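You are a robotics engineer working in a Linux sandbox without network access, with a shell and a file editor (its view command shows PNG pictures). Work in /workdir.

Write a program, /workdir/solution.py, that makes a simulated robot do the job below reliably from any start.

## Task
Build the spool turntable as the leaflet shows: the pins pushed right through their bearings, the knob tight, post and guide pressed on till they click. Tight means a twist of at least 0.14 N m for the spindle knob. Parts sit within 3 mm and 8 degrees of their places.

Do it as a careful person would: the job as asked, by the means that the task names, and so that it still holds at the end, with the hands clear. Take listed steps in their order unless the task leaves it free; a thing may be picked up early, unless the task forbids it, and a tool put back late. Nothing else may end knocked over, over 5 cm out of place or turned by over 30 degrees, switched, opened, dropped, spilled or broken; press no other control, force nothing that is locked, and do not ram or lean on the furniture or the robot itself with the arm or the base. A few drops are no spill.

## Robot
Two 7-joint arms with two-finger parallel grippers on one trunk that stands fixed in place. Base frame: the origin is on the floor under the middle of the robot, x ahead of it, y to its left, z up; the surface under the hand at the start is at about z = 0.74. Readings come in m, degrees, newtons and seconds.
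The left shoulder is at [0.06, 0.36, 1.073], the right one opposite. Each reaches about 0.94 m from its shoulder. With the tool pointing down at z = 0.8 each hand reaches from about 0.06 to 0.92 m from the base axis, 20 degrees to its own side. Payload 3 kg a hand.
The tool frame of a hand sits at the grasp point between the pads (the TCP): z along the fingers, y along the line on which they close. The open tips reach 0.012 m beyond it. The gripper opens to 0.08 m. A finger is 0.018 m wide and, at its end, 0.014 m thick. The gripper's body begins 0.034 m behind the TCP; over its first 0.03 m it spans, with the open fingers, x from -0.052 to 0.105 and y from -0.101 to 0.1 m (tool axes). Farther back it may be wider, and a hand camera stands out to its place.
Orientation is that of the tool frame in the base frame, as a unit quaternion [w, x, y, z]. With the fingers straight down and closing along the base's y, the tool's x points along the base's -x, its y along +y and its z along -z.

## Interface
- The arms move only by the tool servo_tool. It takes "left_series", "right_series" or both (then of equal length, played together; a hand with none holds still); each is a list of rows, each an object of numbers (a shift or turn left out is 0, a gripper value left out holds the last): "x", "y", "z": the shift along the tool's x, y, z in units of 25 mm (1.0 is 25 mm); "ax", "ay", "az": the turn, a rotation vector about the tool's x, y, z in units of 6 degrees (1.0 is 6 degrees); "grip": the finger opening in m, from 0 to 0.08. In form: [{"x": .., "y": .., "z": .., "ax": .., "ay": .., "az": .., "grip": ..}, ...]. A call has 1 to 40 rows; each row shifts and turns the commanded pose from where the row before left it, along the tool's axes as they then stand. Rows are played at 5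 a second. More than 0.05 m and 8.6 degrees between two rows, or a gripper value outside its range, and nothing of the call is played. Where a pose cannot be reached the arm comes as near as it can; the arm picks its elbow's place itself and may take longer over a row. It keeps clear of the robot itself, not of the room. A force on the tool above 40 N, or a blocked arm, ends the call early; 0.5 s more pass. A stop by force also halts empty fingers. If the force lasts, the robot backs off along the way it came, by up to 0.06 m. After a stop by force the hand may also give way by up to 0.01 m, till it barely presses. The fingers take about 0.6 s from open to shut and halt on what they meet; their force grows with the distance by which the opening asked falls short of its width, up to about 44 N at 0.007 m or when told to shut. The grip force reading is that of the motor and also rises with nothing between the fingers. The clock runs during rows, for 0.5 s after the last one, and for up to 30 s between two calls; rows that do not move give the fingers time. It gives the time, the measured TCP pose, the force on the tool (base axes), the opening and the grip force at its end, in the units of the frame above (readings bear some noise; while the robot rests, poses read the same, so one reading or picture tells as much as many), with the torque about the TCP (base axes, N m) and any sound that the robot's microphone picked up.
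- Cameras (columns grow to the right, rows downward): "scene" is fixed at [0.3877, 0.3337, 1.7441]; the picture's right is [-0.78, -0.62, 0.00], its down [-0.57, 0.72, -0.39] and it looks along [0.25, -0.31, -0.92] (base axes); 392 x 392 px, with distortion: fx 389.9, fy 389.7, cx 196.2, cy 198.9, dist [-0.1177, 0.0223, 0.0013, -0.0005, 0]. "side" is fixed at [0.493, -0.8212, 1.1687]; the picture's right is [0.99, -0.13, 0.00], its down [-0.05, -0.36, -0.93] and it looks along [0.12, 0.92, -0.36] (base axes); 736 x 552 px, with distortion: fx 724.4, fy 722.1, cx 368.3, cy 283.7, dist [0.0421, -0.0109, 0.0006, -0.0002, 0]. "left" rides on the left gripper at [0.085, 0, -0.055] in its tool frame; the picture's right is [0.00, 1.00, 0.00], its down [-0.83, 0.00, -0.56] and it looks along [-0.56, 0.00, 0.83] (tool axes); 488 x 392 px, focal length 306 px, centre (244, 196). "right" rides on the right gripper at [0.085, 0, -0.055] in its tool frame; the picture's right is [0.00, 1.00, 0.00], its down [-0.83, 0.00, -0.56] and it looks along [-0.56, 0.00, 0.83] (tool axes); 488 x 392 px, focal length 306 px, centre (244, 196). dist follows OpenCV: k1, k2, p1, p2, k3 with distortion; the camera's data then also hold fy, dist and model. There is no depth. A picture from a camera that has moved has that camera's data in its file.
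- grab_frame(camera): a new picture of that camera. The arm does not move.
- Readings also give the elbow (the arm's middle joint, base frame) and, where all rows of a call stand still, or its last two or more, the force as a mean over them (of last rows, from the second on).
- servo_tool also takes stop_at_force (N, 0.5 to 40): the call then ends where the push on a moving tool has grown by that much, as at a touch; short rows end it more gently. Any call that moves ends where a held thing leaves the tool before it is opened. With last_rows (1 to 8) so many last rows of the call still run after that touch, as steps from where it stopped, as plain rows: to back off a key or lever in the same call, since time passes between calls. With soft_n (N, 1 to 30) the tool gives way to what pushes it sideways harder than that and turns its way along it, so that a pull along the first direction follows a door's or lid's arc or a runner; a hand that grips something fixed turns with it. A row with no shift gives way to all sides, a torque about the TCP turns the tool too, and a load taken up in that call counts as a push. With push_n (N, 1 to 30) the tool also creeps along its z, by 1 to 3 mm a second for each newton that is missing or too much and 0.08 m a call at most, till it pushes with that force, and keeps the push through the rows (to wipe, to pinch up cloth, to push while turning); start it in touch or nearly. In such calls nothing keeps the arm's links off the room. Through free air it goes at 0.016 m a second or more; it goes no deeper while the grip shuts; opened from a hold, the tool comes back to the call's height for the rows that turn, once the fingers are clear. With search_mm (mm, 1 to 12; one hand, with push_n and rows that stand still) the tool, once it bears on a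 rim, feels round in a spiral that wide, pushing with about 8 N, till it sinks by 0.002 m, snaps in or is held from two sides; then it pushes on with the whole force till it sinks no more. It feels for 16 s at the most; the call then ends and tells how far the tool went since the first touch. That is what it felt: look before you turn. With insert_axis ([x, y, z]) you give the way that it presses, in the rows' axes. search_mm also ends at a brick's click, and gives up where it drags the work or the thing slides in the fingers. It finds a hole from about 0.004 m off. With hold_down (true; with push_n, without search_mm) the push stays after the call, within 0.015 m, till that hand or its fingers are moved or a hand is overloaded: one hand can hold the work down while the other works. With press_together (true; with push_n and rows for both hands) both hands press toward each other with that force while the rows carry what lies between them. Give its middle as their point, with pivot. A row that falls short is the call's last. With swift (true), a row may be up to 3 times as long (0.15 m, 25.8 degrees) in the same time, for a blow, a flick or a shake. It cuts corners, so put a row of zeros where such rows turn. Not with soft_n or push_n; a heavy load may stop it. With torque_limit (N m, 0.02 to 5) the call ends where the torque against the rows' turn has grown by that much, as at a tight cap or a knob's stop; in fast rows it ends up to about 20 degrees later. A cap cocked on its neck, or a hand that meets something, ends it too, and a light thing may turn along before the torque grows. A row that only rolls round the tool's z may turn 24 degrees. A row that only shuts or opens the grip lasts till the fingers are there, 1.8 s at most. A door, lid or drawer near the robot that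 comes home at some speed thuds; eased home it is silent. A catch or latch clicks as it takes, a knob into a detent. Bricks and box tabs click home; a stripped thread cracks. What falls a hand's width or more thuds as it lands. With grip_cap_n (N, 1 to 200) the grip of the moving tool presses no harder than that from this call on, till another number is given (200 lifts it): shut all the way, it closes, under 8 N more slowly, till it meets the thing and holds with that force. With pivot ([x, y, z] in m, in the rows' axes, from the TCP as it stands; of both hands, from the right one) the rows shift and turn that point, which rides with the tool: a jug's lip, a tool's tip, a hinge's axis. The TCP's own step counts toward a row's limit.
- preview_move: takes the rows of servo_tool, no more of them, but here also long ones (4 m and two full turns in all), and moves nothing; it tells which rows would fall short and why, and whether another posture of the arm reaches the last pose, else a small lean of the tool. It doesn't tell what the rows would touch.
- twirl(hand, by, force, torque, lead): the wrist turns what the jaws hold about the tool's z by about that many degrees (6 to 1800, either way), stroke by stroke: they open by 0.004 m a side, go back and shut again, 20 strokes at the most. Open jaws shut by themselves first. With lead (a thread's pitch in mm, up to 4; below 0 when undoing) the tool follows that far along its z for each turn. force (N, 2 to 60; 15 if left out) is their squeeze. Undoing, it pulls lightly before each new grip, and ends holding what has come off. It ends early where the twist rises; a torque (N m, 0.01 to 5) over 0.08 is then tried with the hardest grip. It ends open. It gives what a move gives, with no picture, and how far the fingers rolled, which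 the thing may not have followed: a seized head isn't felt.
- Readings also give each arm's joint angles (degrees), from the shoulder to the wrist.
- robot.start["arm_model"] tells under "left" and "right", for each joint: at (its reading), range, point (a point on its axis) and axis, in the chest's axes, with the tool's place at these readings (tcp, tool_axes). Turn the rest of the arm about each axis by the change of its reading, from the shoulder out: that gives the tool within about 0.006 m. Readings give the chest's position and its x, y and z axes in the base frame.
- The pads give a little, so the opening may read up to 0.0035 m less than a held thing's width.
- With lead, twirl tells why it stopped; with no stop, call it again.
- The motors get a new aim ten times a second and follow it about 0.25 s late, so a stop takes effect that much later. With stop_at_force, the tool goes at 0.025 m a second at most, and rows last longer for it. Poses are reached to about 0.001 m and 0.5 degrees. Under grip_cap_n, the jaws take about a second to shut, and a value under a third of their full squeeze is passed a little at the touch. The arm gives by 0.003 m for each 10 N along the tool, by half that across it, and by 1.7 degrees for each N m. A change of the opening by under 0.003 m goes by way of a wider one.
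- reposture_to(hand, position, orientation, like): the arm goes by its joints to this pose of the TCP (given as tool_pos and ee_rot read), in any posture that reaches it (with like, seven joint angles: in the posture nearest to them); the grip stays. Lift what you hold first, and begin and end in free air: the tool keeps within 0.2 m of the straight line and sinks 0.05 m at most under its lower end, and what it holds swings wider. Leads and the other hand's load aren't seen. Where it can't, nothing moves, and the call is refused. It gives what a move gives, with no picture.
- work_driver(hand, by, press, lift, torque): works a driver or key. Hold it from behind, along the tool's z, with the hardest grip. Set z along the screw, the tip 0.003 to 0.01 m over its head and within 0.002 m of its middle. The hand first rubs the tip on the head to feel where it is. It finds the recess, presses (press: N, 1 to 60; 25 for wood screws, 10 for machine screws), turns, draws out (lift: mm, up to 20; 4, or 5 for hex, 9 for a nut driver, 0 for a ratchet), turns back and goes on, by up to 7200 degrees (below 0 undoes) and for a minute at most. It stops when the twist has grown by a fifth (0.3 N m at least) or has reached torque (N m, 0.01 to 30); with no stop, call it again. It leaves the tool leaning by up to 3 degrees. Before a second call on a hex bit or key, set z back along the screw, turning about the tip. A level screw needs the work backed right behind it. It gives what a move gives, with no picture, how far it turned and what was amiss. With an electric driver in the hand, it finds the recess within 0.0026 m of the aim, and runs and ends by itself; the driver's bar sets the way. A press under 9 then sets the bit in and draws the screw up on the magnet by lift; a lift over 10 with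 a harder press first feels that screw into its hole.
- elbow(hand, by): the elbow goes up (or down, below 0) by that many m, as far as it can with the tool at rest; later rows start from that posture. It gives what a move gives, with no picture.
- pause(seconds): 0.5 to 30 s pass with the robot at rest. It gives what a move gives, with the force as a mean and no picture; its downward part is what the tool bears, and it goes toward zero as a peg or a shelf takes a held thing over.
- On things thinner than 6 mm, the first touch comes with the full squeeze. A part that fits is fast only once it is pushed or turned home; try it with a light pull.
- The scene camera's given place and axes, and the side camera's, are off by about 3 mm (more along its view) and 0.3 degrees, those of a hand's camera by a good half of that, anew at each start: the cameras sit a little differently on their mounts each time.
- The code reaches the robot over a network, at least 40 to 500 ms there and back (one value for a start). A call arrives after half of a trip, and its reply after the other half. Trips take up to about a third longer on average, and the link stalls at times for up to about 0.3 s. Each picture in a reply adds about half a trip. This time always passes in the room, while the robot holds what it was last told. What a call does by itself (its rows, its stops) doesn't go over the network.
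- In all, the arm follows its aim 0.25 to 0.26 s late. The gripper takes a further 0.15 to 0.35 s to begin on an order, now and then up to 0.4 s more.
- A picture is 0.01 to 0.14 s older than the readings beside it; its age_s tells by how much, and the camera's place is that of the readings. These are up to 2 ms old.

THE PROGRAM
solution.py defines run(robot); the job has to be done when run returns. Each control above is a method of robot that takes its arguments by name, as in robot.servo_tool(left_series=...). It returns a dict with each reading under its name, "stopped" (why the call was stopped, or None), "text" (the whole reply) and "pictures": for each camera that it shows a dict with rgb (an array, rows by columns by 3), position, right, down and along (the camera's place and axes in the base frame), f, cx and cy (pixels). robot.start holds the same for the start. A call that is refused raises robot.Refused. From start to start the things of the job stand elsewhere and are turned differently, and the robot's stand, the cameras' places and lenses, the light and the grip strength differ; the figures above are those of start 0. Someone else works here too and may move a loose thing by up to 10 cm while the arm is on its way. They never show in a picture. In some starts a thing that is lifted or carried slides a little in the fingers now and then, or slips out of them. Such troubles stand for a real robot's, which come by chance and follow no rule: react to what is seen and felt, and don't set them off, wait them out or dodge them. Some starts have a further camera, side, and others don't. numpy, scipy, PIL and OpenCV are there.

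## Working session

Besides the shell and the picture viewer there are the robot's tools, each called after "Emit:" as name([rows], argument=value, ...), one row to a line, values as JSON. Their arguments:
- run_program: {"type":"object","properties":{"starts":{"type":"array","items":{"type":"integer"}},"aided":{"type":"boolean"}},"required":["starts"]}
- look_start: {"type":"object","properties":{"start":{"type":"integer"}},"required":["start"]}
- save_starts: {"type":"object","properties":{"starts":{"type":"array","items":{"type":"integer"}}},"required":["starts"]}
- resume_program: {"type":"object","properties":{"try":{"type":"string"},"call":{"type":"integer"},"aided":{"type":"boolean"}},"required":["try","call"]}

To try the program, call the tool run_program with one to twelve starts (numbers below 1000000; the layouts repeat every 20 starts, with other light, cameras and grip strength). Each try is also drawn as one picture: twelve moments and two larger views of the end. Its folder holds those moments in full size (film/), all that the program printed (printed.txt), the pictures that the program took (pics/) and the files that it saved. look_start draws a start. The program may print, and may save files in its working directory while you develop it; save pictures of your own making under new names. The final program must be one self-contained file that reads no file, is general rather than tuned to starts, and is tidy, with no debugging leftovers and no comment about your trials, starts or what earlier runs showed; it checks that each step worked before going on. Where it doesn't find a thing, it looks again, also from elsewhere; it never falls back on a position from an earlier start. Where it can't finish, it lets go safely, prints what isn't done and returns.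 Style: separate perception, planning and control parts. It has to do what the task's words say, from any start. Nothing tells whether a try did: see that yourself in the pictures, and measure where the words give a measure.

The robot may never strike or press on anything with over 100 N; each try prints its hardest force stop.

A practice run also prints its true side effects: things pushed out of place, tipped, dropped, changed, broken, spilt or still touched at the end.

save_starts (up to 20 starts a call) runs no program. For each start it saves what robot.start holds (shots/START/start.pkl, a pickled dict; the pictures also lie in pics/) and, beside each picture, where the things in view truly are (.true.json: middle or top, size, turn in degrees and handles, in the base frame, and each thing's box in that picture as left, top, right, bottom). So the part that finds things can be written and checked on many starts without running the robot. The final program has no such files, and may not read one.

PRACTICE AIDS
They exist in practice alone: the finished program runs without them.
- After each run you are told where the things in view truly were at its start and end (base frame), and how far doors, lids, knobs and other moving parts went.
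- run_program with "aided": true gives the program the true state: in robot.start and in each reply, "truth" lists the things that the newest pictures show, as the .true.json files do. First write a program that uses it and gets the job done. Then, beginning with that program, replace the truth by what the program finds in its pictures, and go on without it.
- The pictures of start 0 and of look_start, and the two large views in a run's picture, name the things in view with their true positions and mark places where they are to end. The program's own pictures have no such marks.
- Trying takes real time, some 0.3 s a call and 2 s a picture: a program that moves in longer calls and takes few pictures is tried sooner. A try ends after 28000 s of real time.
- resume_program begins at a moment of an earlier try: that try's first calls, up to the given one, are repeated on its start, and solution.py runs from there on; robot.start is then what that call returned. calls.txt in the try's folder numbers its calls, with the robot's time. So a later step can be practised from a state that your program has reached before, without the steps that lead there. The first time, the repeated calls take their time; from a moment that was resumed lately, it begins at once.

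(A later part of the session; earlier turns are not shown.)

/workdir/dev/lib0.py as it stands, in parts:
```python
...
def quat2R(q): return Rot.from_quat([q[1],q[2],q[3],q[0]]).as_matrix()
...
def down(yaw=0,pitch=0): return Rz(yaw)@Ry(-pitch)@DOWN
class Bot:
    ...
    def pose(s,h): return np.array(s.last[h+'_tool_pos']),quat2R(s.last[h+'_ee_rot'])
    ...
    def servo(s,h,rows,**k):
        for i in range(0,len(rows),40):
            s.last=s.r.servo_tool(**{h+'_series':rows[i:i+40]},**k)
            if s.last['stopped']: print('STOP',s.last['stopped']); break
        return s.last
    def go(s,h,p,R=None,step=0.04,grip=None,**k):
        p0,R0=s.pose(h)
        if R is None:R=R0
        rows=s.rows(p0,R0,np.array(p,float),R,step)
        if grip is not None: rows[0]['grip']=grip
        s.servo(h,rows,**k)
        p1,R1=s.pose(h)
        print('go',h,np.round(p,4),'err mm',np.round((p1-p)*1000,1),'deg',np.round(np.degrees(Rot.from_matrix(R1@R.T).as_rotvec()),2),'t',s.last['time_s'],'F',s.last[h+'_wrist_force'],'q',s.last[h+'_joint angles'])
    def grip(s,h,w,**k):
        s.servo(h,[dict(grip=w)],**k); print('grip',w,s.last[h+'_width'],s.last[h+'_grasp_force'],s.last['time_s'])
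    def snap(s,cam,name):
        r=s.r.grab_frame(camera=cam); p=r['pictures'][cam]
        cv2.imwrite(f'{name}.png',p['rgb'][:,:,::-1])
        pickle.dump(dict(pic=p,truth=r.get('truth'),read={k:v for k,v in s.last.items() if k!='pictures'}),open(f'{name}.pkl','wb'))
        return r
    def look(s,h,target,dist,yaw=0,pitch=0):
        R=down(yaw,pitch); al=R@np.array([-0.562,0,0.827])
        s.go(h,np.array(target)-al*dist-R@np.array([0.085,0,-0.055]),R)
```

View /workdir/v/leaf1.png

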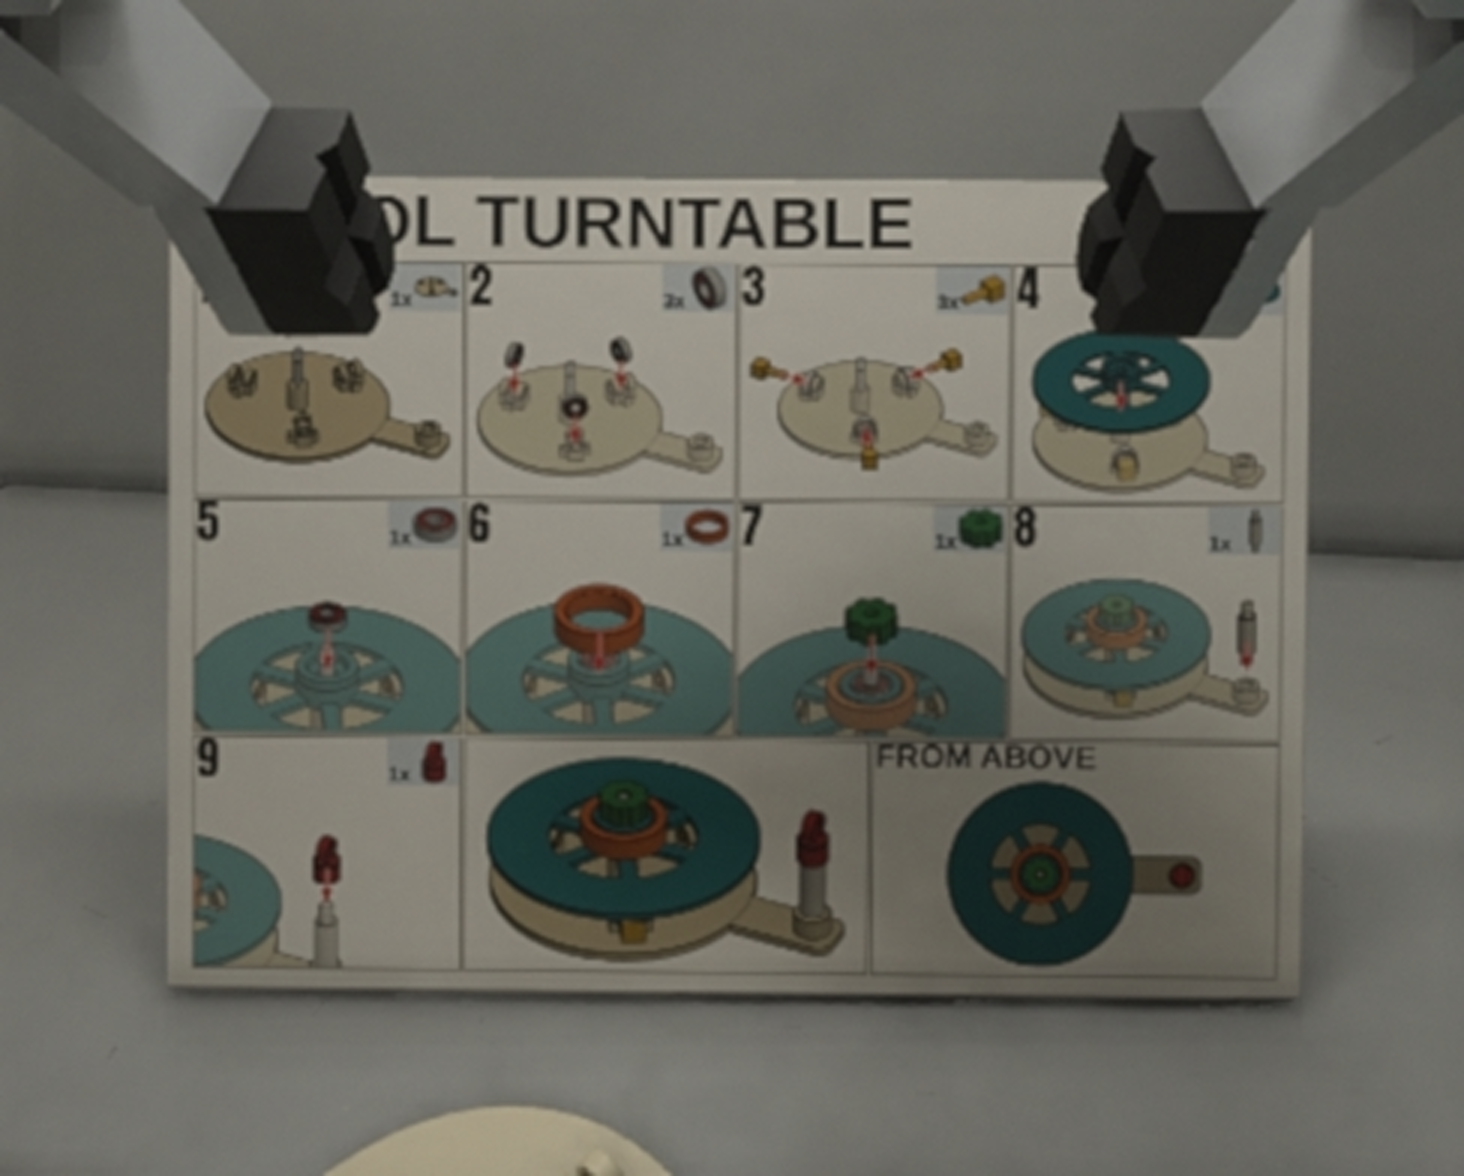

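View /workdir/v/leaf.png

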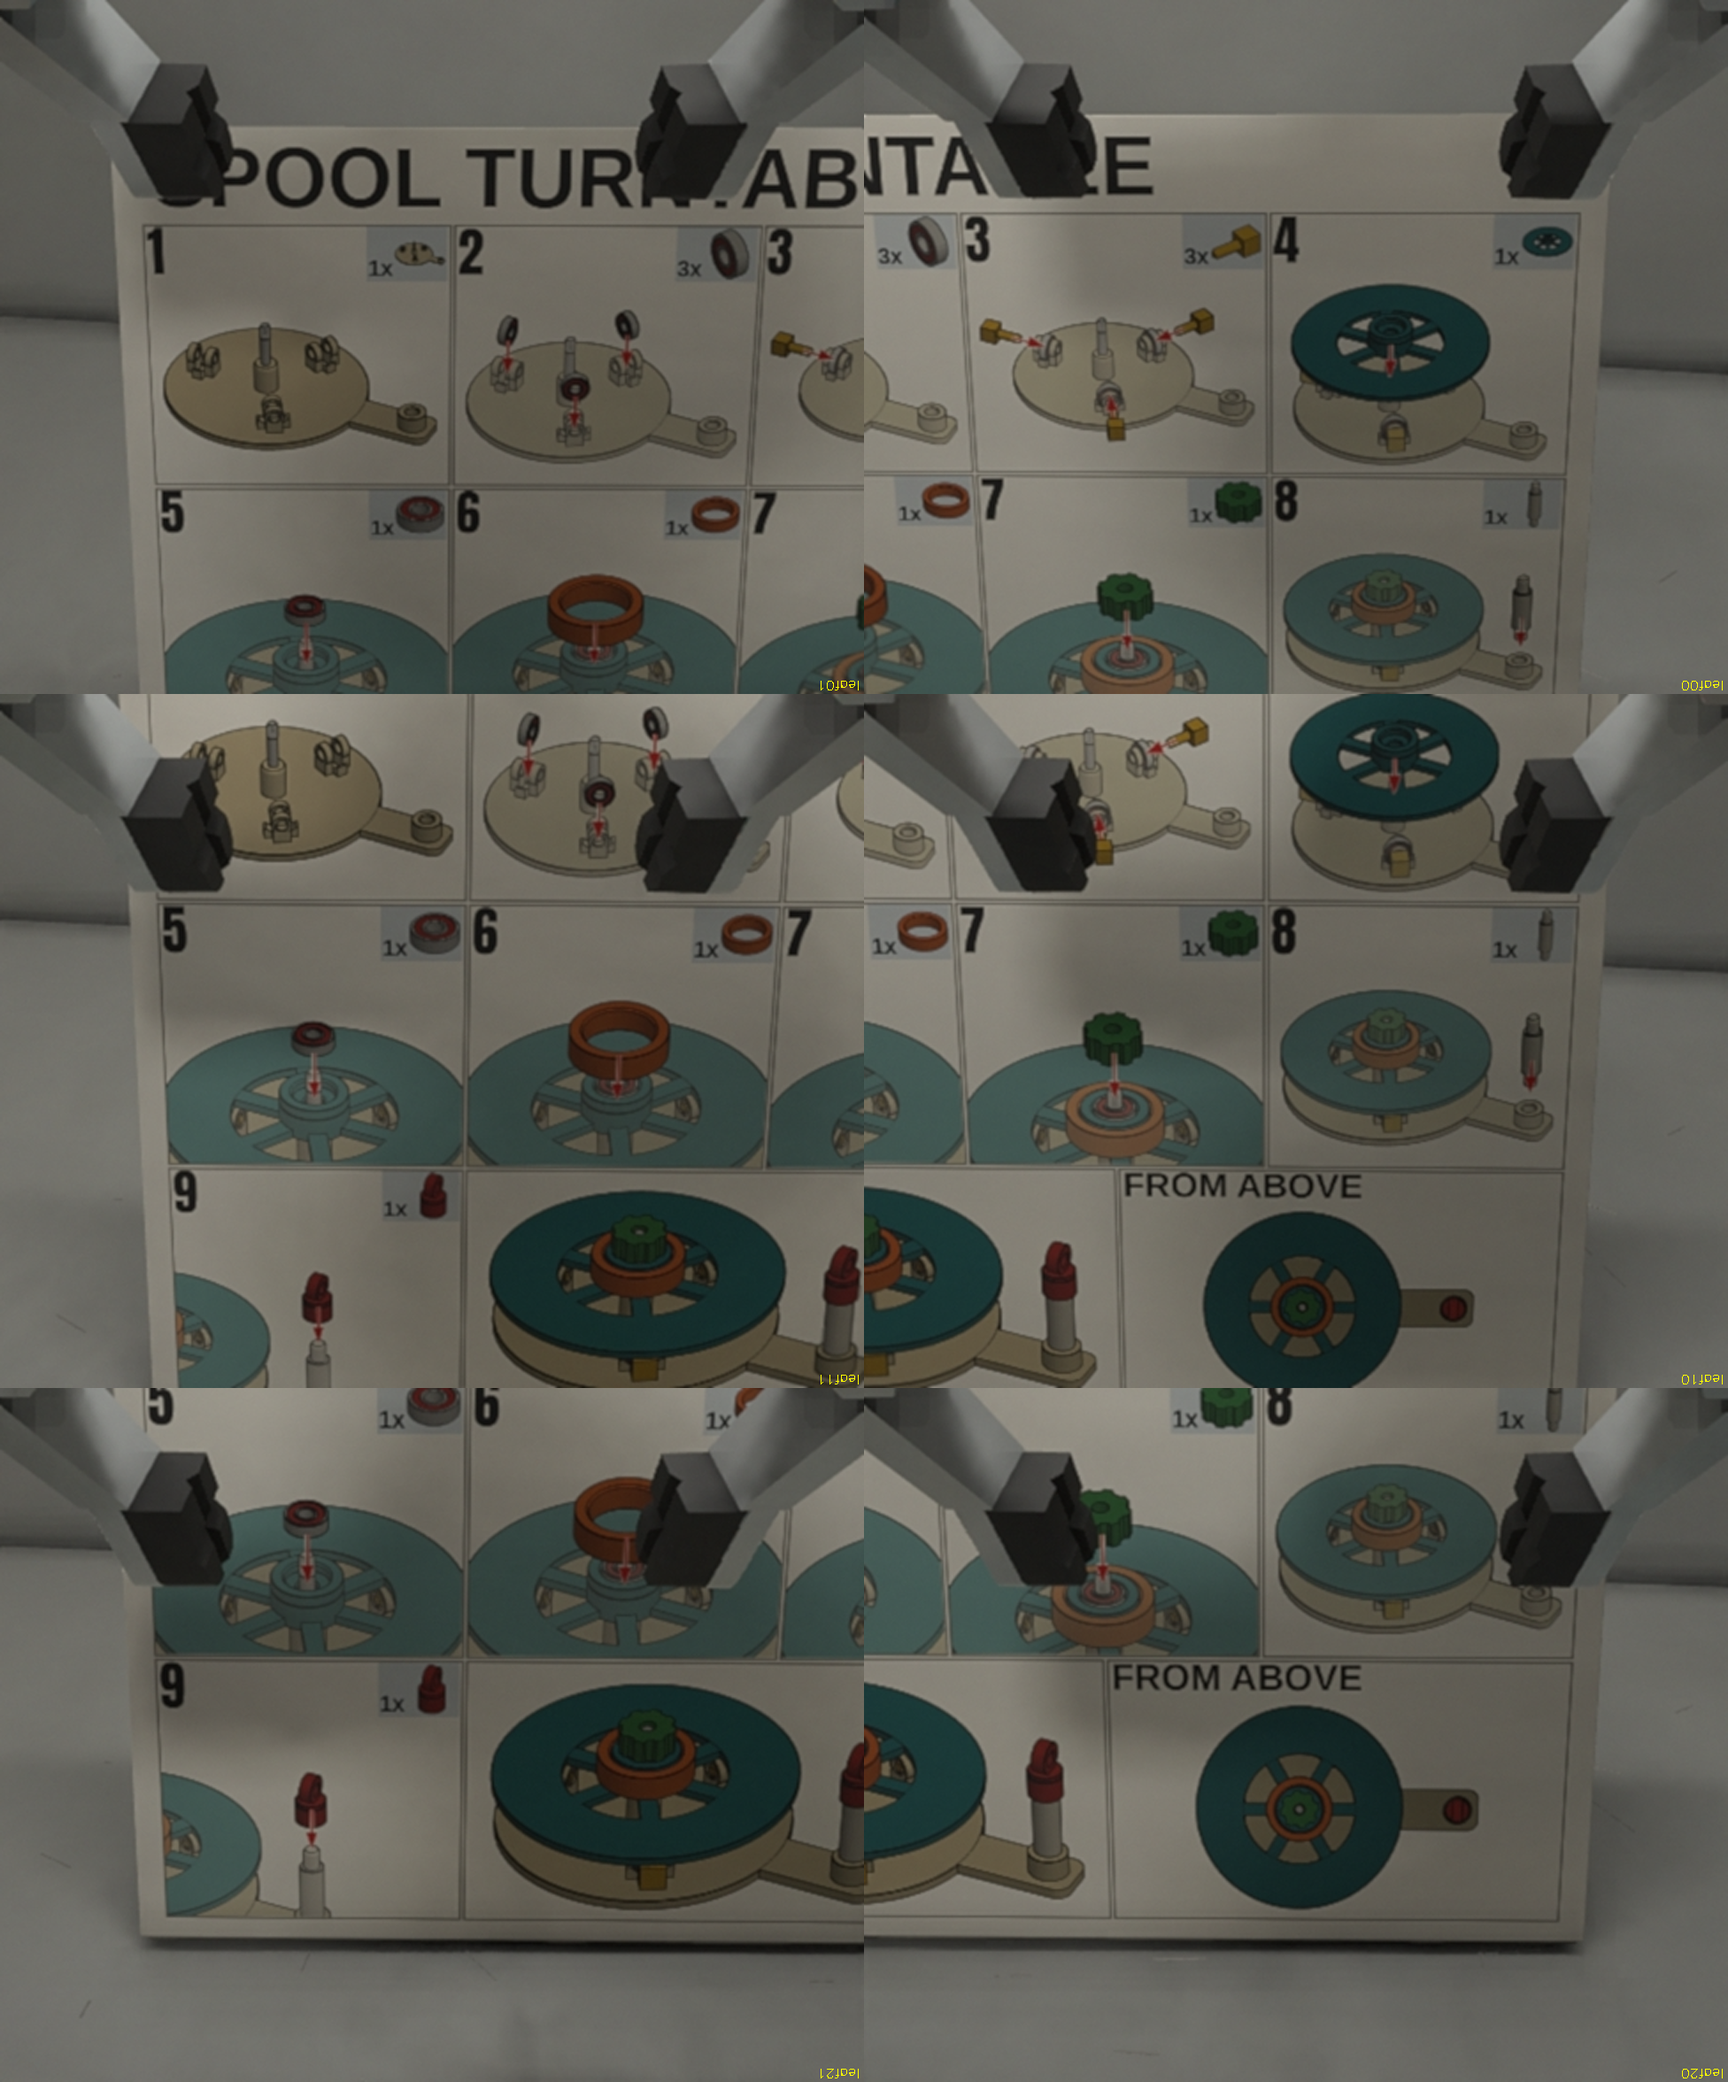

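View /workdir/v/base.png

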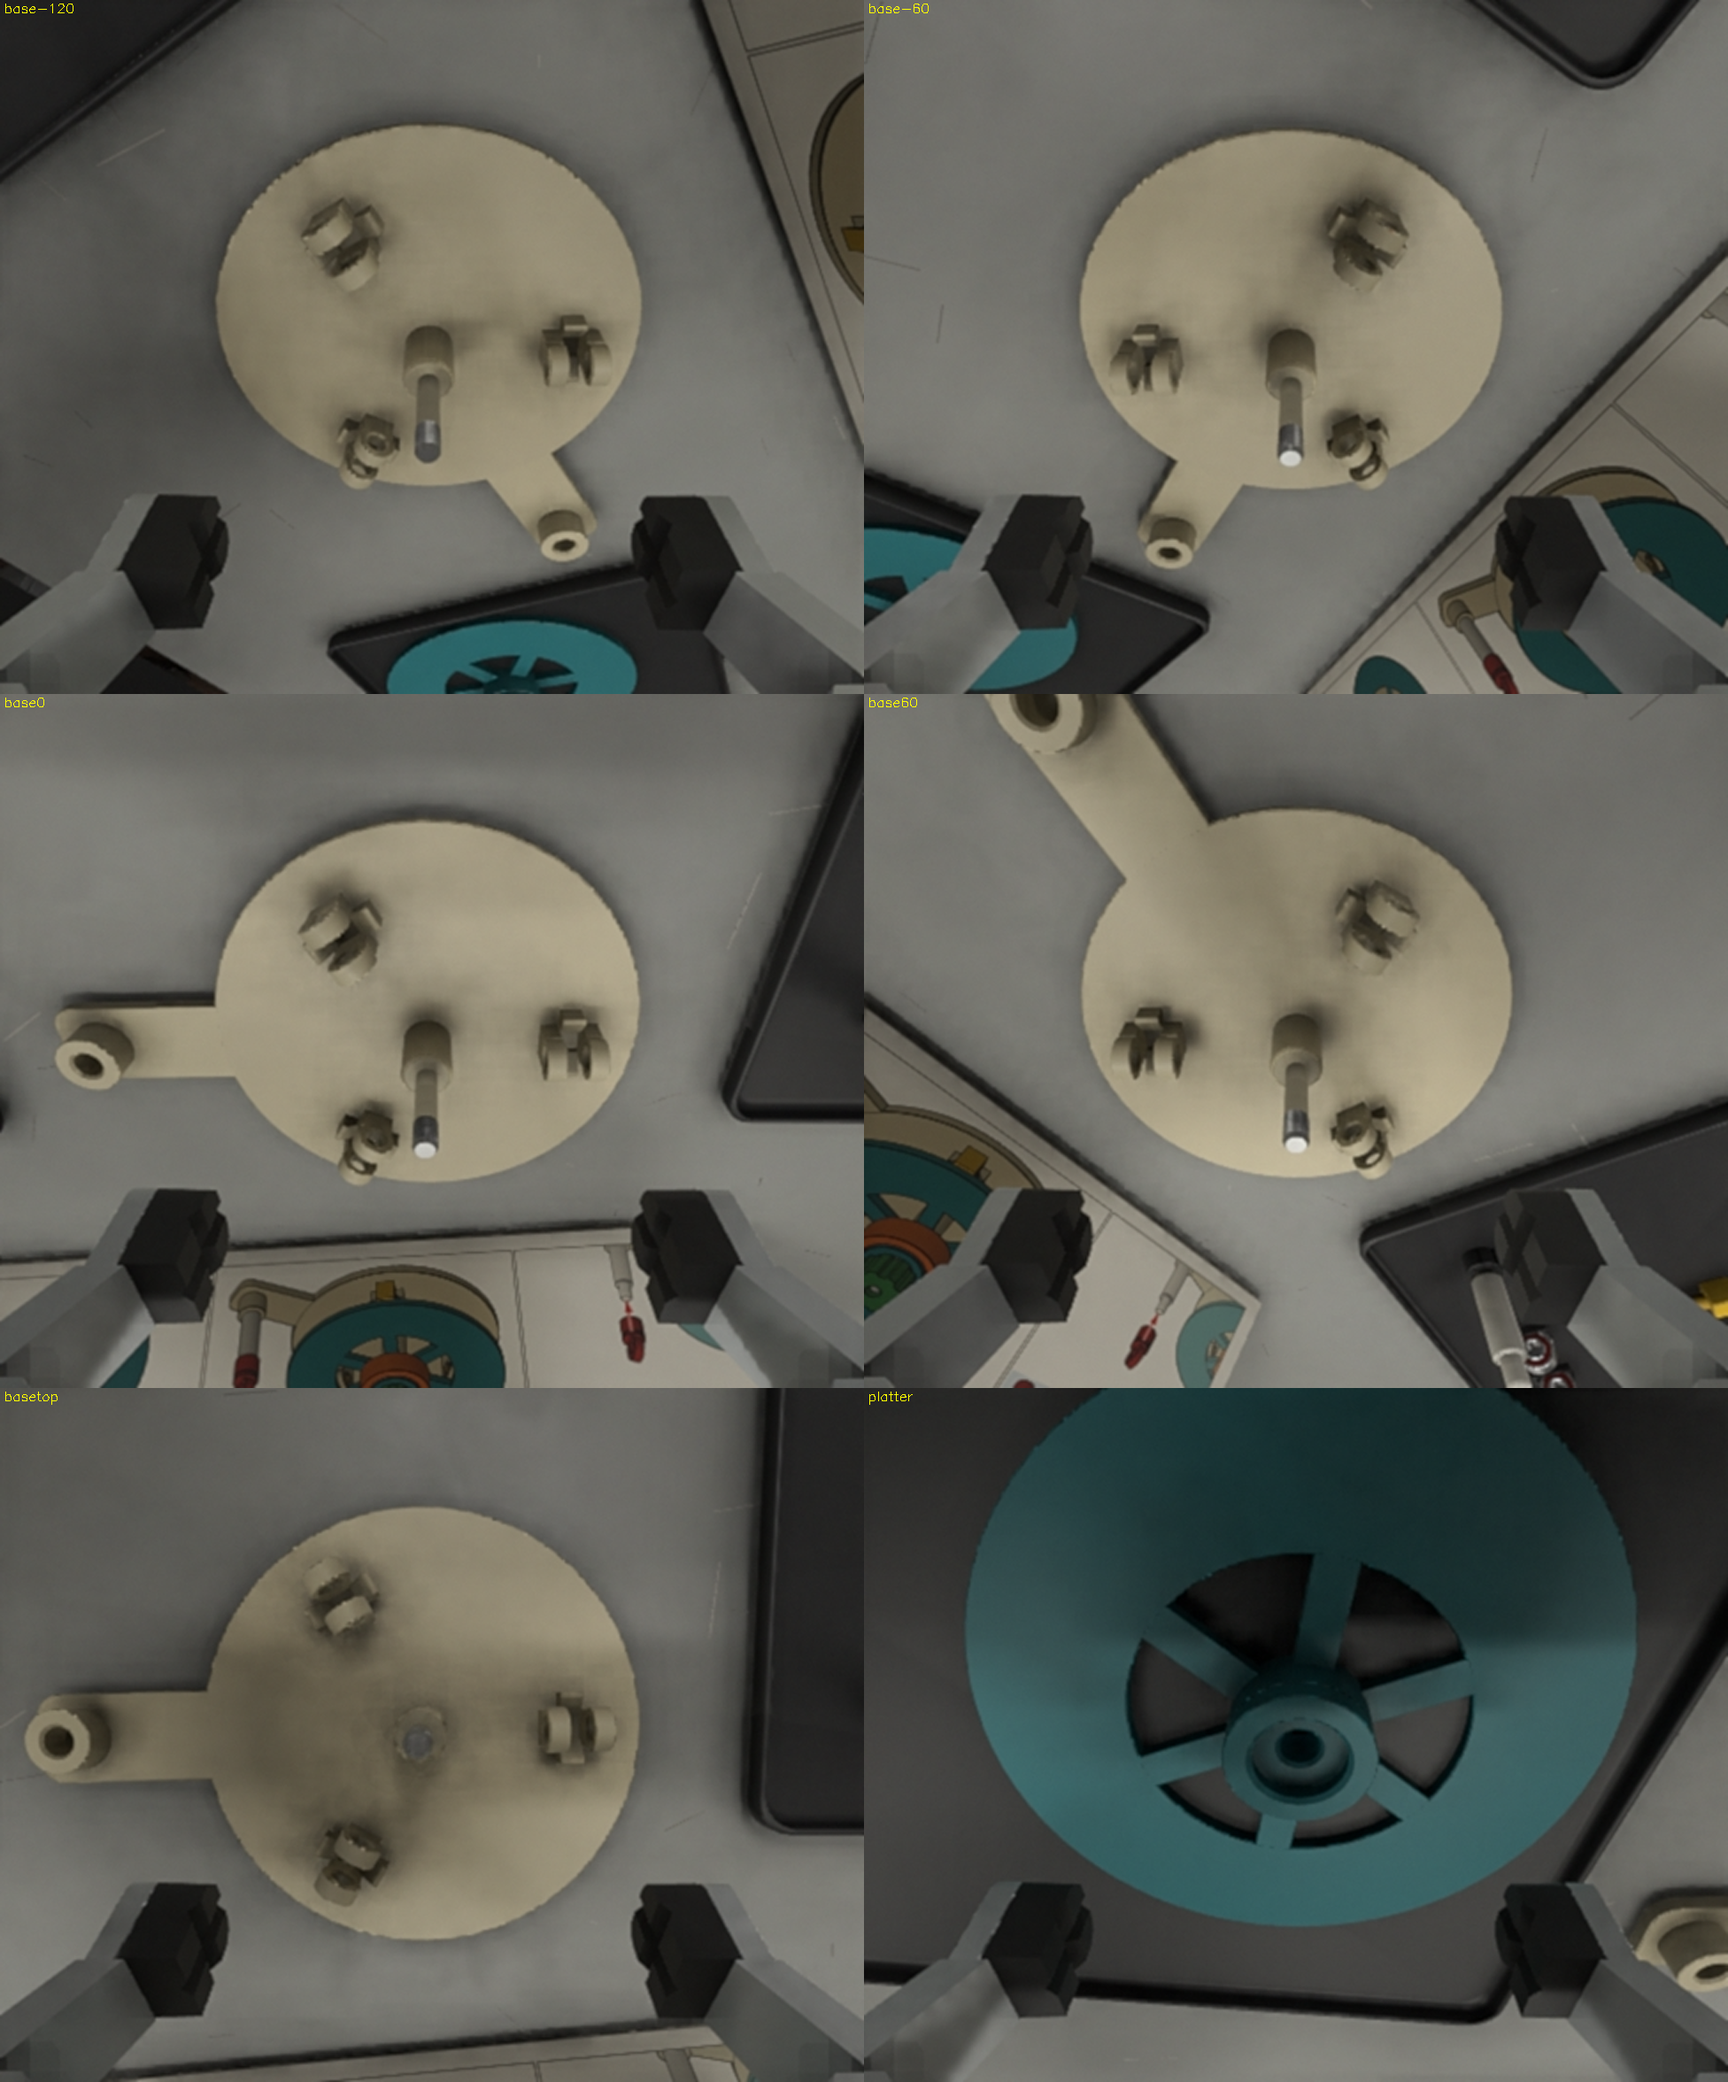

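View /workdir/v/parts.png

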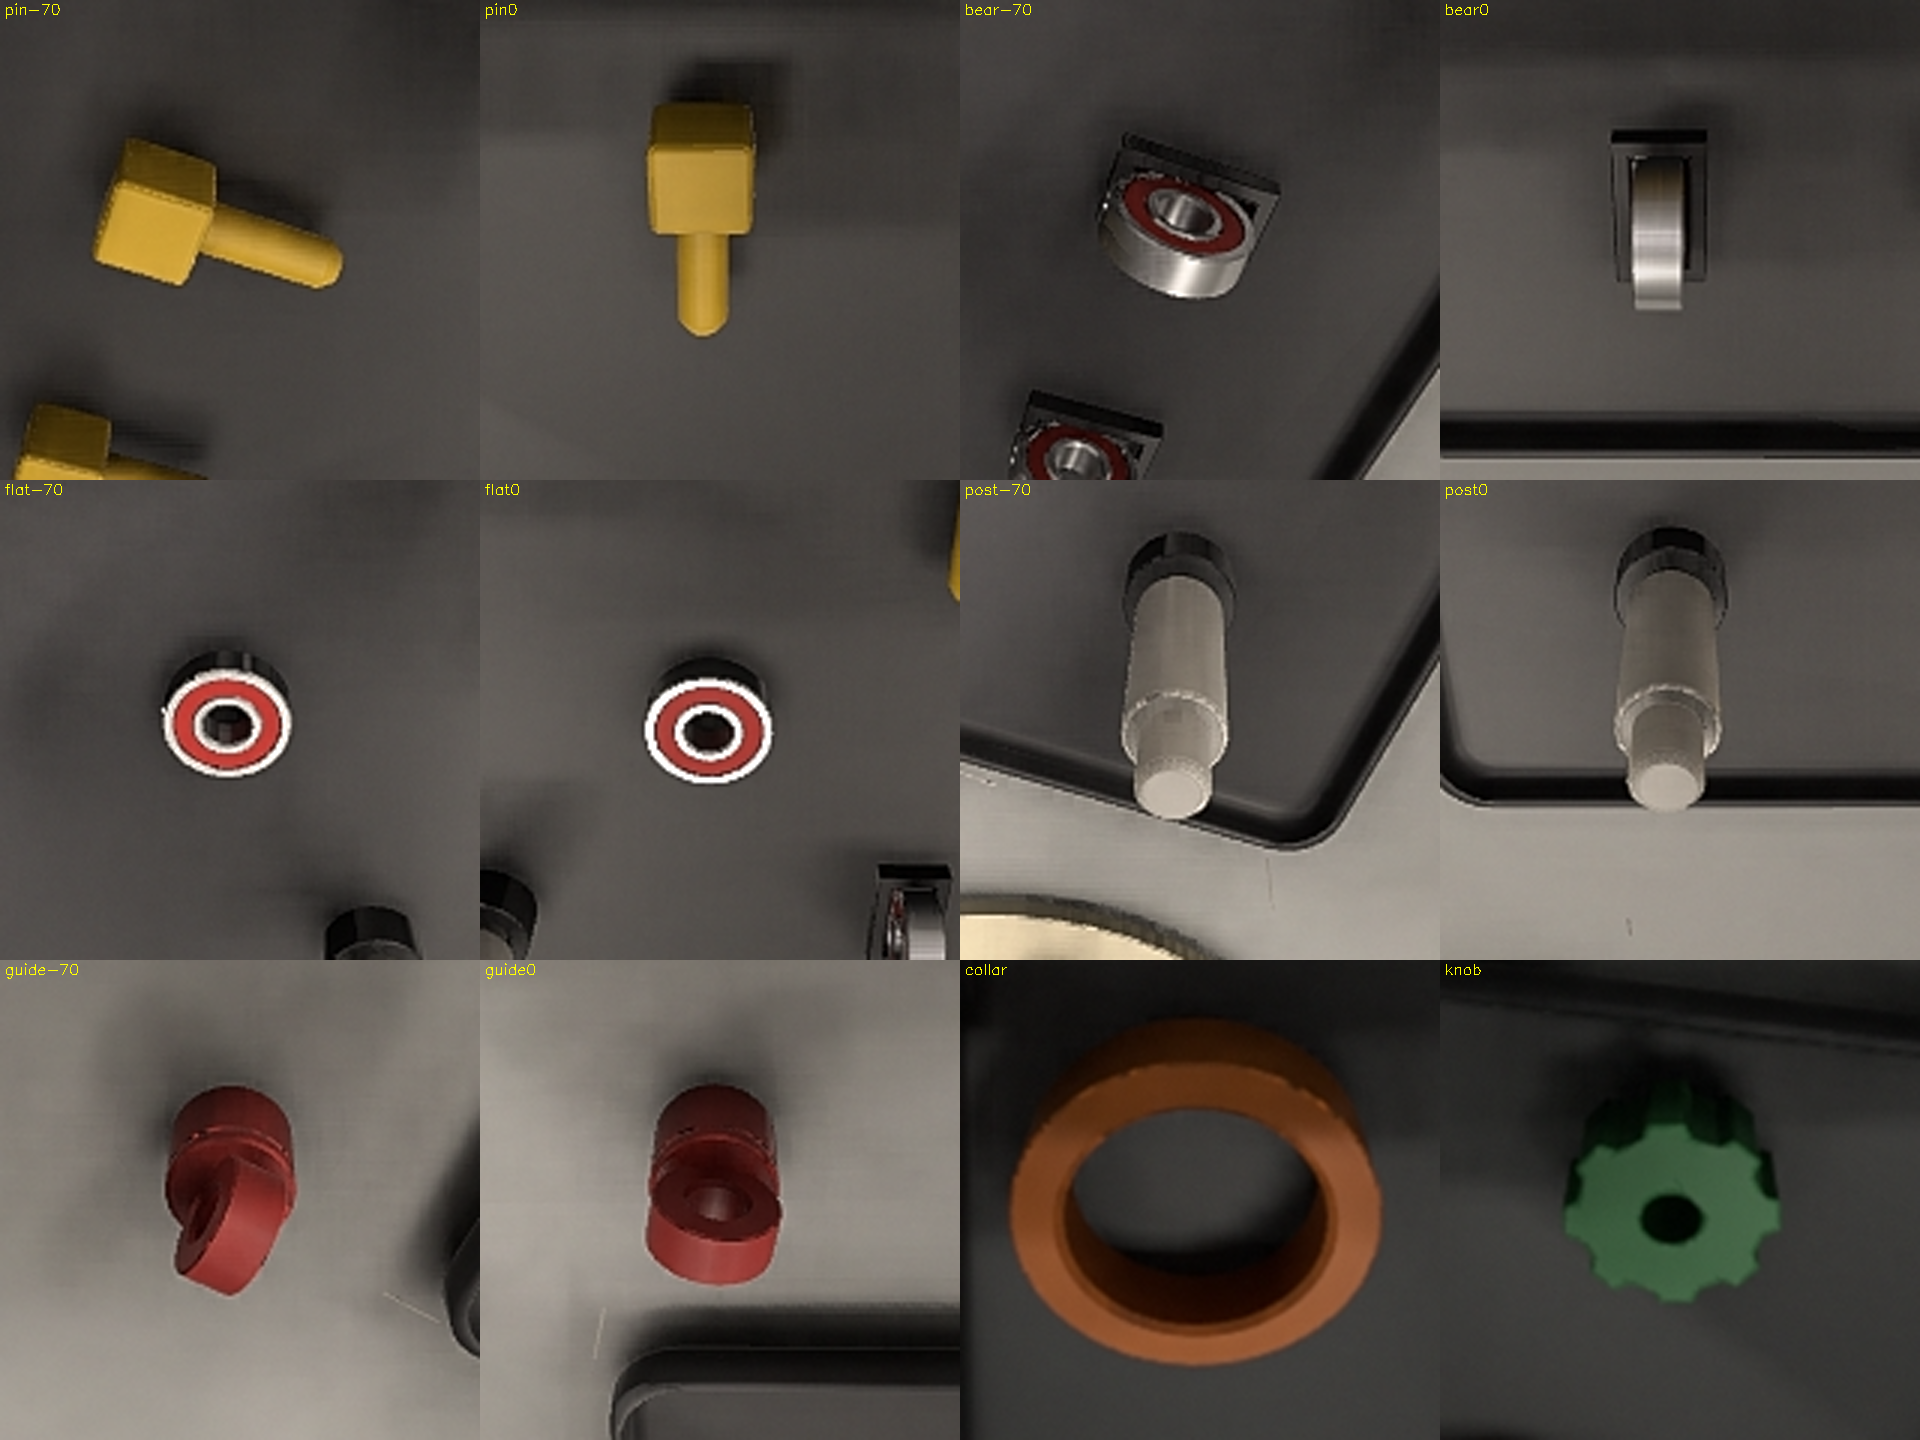

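```bash
cd /workdir; cat > dev/a.py <<'E'
import pickle,json,numpy as np,cv2,glob,sys
sys.path.insert(0,'dev')
from lib0 import *
ims=[]
for s in range(20):
    d=pickle.load(open(f'shots/{s}/start.pkl','rb'))
    o=[]
    for h in ['left','right']:
        p=d['pictures'][h]; R=quat2R(d[h+'_ee_rot'])
        C=np.array([p['right'],p['down'],p['along']]).T
        N=np.array([[0,1,0],[-0.827,0,-0.562],[-0.562,0,0.827]]).T
        o+=[np.round(1000*R.T@(np.array(p['position'])-d[h+'_tool_pos']),1),np.round(np.degrees(Rot.from_matrix(R.T@C@N.T).as_rotvec()),2),p['f'],p['cx'],p['cy']]
    if s<10: print(s,*o)
    if s<12: ims.append(cv2.resize(d['pictures']['left']['rgb'][265:375,50:150,::-1],None,fx=3,fy=3,interpolation=cv2.INTER_CUBIC))
cv2.imwrite('v/f.png',np.vstack([np.hstack(ims[:6]),np.hstack(ims[6:])]))
for f in sorted(glob.glob('runs/002_start1/*.pkl'))[:12]:
    d=pickle.load(open(f,'rb'));p=d['pic'];d=d['read']
    h=min(['left','right'],key=lambda h:np.linalg.norm(np.array(p['position'])-d[h+'_tool_pos']))
    R=quat2R(d[h+'_ee_rot']);C=np.array([p['right'],p['down'],p['along']]).T
    print(h,np.round(1000*R.T@(np.array(p['position'])-d[h+'_tool_pos']),1),np.round(np.degrees(Rot.from_matrix(R.T@C@N.T).as_rotvec()),2))
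print({k:v for k,v in p.items() if k!='rgb'})
E
python3 dev/a.py
cat dev/lib0.py - > solution.py <<'E'
def run(robot):
    b=Bot(robot)
    t0=time.time()
    P=np.array([0.5,0.2,0.9]);R=down(-30)
    b.go('left',P,R)
    print('zero rows')
    for i in range(4):
        b.servo('left',[dict(x=0.0)]); print(np.round((b.pose('left')[0]-P)*1000,1),b.last['left_ee_rot'],b.last['left_wrist_force'])
    print('corr')
    for i in range(6): b.go('left',P,R)
    print('steps of 0.2mm y')
    for i in range(16):
        b.servo('left',[dict(y=0.008*(1 if i<8 else -1))]); print(np.round(R.T@(b.pose('left')[0]-P)*1000,1),b.last['left_ee_rot'],b.last['left_wrist_force'])
    print('steps of 2mm z')
    for i in range(12):
        b.servo('left',[dict(z=0.08*(1 if i<6 else -1))]); print(np.round(R.T@(b.pose('left')[0]-P)*1000,1),b.last['left_ee_rot'],b.last['left_wrist_force'])
    print('steps of 20mm z')
    for i in range(6):
        b.servo('left',[dict(z=0.2*(1 if i%2 else -1))]*4+[{}]*3); print(np.round(R.T@(b.pose('left')[0]-P)*1000,1),b.last['left_ee_rot'],b.last['left_wrist_force'])
    print(b.last['text'])
    for i in range(4):
        r=robot.pause(seconds=1.0); print(r['left_wrist_force'],r['left_torque'],r['left_tool_pos'])
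    print(r['text'])
    print(robot.preview_move(left_series=[dict(x=-20.0),dict(az=50)]))
    print('real',time.time()-t0)
    b.go('left',[0.5,0.05,0.95],down(0))
    b.look('right',[0.5,0.09,0.95],0.2,70,45); b.snap('right','pad1')
    b.look('right',[0.5,0.05,1.0],0.35,90,45); b.snap('right','hand1')
    b.go('left',[0.5,0.05,0.95],down(-90)); b.snap('right','hand2')
    b.look('right',[0.5,0.05,0.95],0.16,90,50); b.snap('right','pad2')
    b.grip('left',0.02); b.snap('right','pad3');b.snap('left','pad4')
    b.grip('left',0.0); b.snap('right','pad5');b.snap('left','pad6')
    print('real',time.time()-t0)
E
```

```text
0 [ 85.8  -1.  -54.9] [-0.1  -0.01 -0.01] 306.0 244.0 196.0 [ 84.8  -0.6 -54.8] [-0.09  0.01  0.01] 306.0 244.0 196.0
1 [ 86.1  -0.4 -54.9] [-0.04  0.03 -0.09] 306.0 244.0 196.0 [ 85.   -0.3 -54.9] [-0.05  0.01 -0.06] 306.0 244.0 196.0
2 [ 83.8  -0.7 -54.6] [ 0.06 -0.   -0.02] 306.0 244.0 196.0 [ 84.8   0.5 -54.9] [ 0.06 -0.   -0.02] 306.0 244.0 196.0
3 [ 84.2  -0.1 -54.7] [ 0.01 -0.05 -0.08] 306.0 244.0 196.0 [ 84.9   0.4 -55. ] [ 0.02 -0.02 -0.11] 306.0 244.0 196.0
4 [ 85.3  -0.8 -54.9] [ 0.02 -0.02 -0.1 ] 306.0 244.0 196.0 [ 85.2   0.  -54.8] [ 0.05 -0.03 -0.08] 306.0 244.0 196.0
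5 [ 84.2  -1.6 -54.6] [-0.    0.02 -0.01] 306.0 244.0 196.0 [ 84.7   0.2 -54.9] [ 0.01 -0.   -0.03] 306.0 244.0 196.0
6 [ 84.6   0.6 -54.6] [ 0.05  0.05 -0.01] 306.0 244.0 196.0 [ 85.1   0.3 -54.9] [ 0.05  0.06 -0.05] 306.0 244.0 196.0
7 [ 83.7   0.4 -54.6] [-0.01 -0.03  0.01] 306.0 244.0 196.0 [ 85.4   0.3 -54.7] [-0.03 -0.02 -0.07] 306.0 244.0 196.0
8 [ 84.5  -1.  -54.8] [-0.09 -0.01 -0.03] 306.0 244.0 196.0 [ 84.6   0.1 -54.7] [-0.08  0.   -0.05] 306.0 244.0 196.0
9 [ 84.9  -0.9 -54.6] [-0.07  0.04  0.03] 306.0 244.0 196.0 [ 84.8   0.1 -54.8] [-0.03 -0.01  0.05] 306.0 244.0 196.0
right [ 84.7  -0.  -55.1] [ 0.06 -0.01 -0.03]
right [ 85.   -0.3 -54.9] [ 0.11  0.11 -0.06]
right [ 85.1  -0.3 -54.1] [-0.17 -0.02 -0.12]
right [ 85.4   0.  -54.7] [-0.19 -0.05  0.2 ]
right [ 84.9  -0.2 -54.7] [ 0.01  0.04 -0.01]
left [ 85.6  -1.5 -54.7] [ 0.01  0.01 -0.09]
left [ 86.4  -0.3 -54.5] [-0.   -0.17 -0.06]
right [ 85.4  -0.3 -55. ] [ 0.07 -0.05  0.08]
left [ 85.3  -1.2 -54.3] [ 0.08  0.   -0.05]
left [ 86.1   0.2 -54.8] [-0.03  0.02  0.01]
left [ 85.7  -0.9 -54.4] [-0.07 -0.13 -0.06]
left [ 86.    0.1 -54.3] [ 0.03 -0.11 -0.06]
{'position': array([0.2693, 0.1227, 0.8672]), 'right': array([ 0.001 ,  1.    , -0.0025]), 'down': array([8.260e-01, 6.000e-04, 5.637e-01]), 'along': array([ 0.5637, -0.0026, -0.826 ]), 'f': 306.0, 'cx': 244.0, 'cy': 196.0, 'age_s': 0.025}
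```

Emit:
run_program(starts=[1], aided=true)

```text
start 1: the program ran to its end; ended at 72 s after 65 calls; force stops 1, the hardest at 56 N; side effects: none; picture: runs/003_start1/film.png
truly, at the start (base frame, m): turntable base middle [0.572, -0.044, 0.772], turned -89.0 degrees; ball bearing middle [0.556, 0.35, 0.757], turned 0.0 degrees; axle pin middle [0.466, 0.35, 0.753], turned -180.0 degrees; ball bearing middle [0.556, 0.295, 0.757], turned 0.0 degrees; axle pin middle [0.466, 0.295, 0.753], turned -180.0 degrees; ball bearing middle [0.556, 0.24, 0.757], turned 0.0 degrees; axle pin middle [0.466, 0.24, 0.753], turned -180.0 degrees; spool platter middle [0.484, -0.273, 0.756], turned 170.0 degrees; ball bearing middle [0.51, 0.2, 0.749], turned -90.0 degrees; spool collar middle [0.496, -0.432, 0.753], turned 118.0 degrees; spindle knob middle [0.408, -0.399, 0.752], turned -96.0 degrees; guide post middle [0.558, 0.155, 0.777], turned -90.0 degrees; filament guide middle [0.346, 0.124, 0.756], turned -9.0 degrees; bearing tray middle [0.498, 0.25, 0.748], turned -90.0 degrees; turntable leaflet middle [0.796, -0.063, 0.873], turned -84.0 degrees; platter tray middle [0.499, -0.326, 0.746], turned -97.0 degrees
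truly, at the end (base frame, m): turntable base middle [0.572, -0.044, 0.772], turned -89.0 degrees; ball bearing middle [0.556, 0.35, 0.757], turned 0.0 degrees; axle pin middle [0.466, 0.35, 0.753], turned -180.0 degrees; ball bearing middle [0.556, 0.295, 0.757], turned 0.0 degrees; axle pin middle [0.466, 0.295, 0.753], turned -180.0 degrees; ball bearing middle [0.556, 0.24, 0.757], turned 0.0 degrees; axle pin middle [0.466, 0.24, 0.753], turned -180.0 degrees; spool platter middle [0.484, -0.273, 0.756], turned 170.0 degrees; ball bearing middle [0.51, 0.2, 0.749], turned -90.0 degrees; spool collar middle [0.496, -0.432, 0.753], turned 118.0 degrees; spindle knob middle [0.408, -0.399, 0.752], turned -96.0 degrees; guide post middle [0.558, 0.155, 0.777], turned -90.0 degrees; filament guide middle [0.346, 0.124, 0.756], turned -9.0 degrees; bearing tray middle [0.498, 0.25, 0.748], turned -90.0 degrees; turntable leaflet middle [0.796, -0.063, 0.873], turned -84.0 degrees; platter tray middle [0.499, -0.326, 0.746], turned -97.0 degrees
e': 'axle pin', 'centre': [0.466, 0.24, 0.753], 'size': [0.014, 0.014, 0.035], 'yaw': -180.0, 'tilt': 90, 'foot_top_z': [0.746, 0.76]}, {'name': 'spool platter', 'centre': [0.484, -0.273, 0.756], 'size': [0.16, 0.158, 0.02], 'yaw': 170.0, 'tilt': 0, 'foot_top_z': [0.746, 0.766]}, {'name': 'ball bearing', 'centre': [0.51, 0.2, 0.749], 'size': [0.022, 0.022, 0.007], 'yaw': -90.0, 'tilt': 0, 'foot_top_z': [0.746, 0.753]}, {'name': 'spool collar', 'centre': [0.496, -0.432, 0.753], 'size': [0.051, 0.051, 0.014], 'yaw': 118.0, 'tilt': 0, 'foot_top_z': [0.746, 0.76]}, {'name': 'spindle knob', 'centre': [0.408, -0.399, 0.752], 'size': [0.03, 0.03, 0.013], 'yaw': -96.0, 'tilt': 0, 'foot_top_z': [0.746, 0.759]}, {'name': 'guide post', 'centre':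 [0.558, 0.155, 0.777], 'size': [0.015, 0.015, 0.063], 'yaw': -90.0, 'tilt': 0, 'foot_top_z': [0.746, 0.809]}, {'name': 'filament guide', 'centre': [0.346, 0.124, 0.756], 'size': [0.019, 0.019, 0.032], 'yaw': -9.0, 'tilt': 0, 'foot_top_z': [0.74, 0.772]}, {'name': 'bearing tray', 'centre': [0.498, 0.25, 0.748], 'size': [0.29, 0.22, 0.016], 'yaw': -90.0, 'tilt': 0, 'foot_top_z': [0.74, 0.756]}, {'name': 'turntable leaflet', 'centre': [0.796, -0.063, 0.873], 'size': [0.42, 0.193, 0.265], 'yaw': -84.0, 'tilt': 0, 'foot_top_z': [0.74, 1.005]}, {'name': 'platter tray', 'centre': [0.499, -0.326, 0.746], 'size': [0.29, 0.22, 0.013], 'yaw': -97.0, 'tilt': 0, 'foot_top_z': [0.74, 0.753]}], 'pictures': {}}
real 47.14075469970703
go left [0.5  0.05 0.95] err mm [-0.8  0.  -0.3] deg [-0.11 -0.11  0.  ] t 57.0 F [0.0, 0.3, 0.6] q [21.4, 7.8, 13.9, 128.5, -2.6, 43.9, 37.0]
STOP stopped in row 9 (right hand): the force on the tool passed its limit at 56 N (the readings are from after the stop) (hand on the other arm); the commanded pose is now the measured one
go right [ 0.4667 -0.0016  1.0087] err mm [ 67.4 -74.3  27.2] deg [ -7.39  10.85 -20.93] t 59.5 F [6.0, -2.8, -1.2] q [21.5, -5.4, 10.3, 139.4, 45.3, 20.4, -54.2]
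go right [ 0.5    -0.1948  1.0868] err mm [-2.2  0.1  0.1] deg [ 0.33 -0.41 -0.08] t 61.6 F [0.4, 0.0, 0.3] q [17.2, -16.4, -9.8, 140.1, 50.4, 60.3, -110.3]
go left [0.5  0.05 0.95] err mm [-0.4  0.2  0. ] deg [ 0.   -0.16 -0.32] t 64.8 F [0.0, 0.1, -0.1] q [15.4, 8.0, 19.9, 128.4, -4.1, 44.0, -52.3]
go right [ 0.5    -0.0124  0.9959] err mm [-1.5  1.3  0.4] deg [0.05 0.11 0.14] t 67.2 F [-0.5, -0.6, -0.1] q [29.3, 2.9, 1.7, 133.6, 76.4, 42.5, -119.0]
grip 0.02 0.0198 0.0 69.2
grip 0.0 0.0001 24.8 71.1
real 71.45286846160889
```

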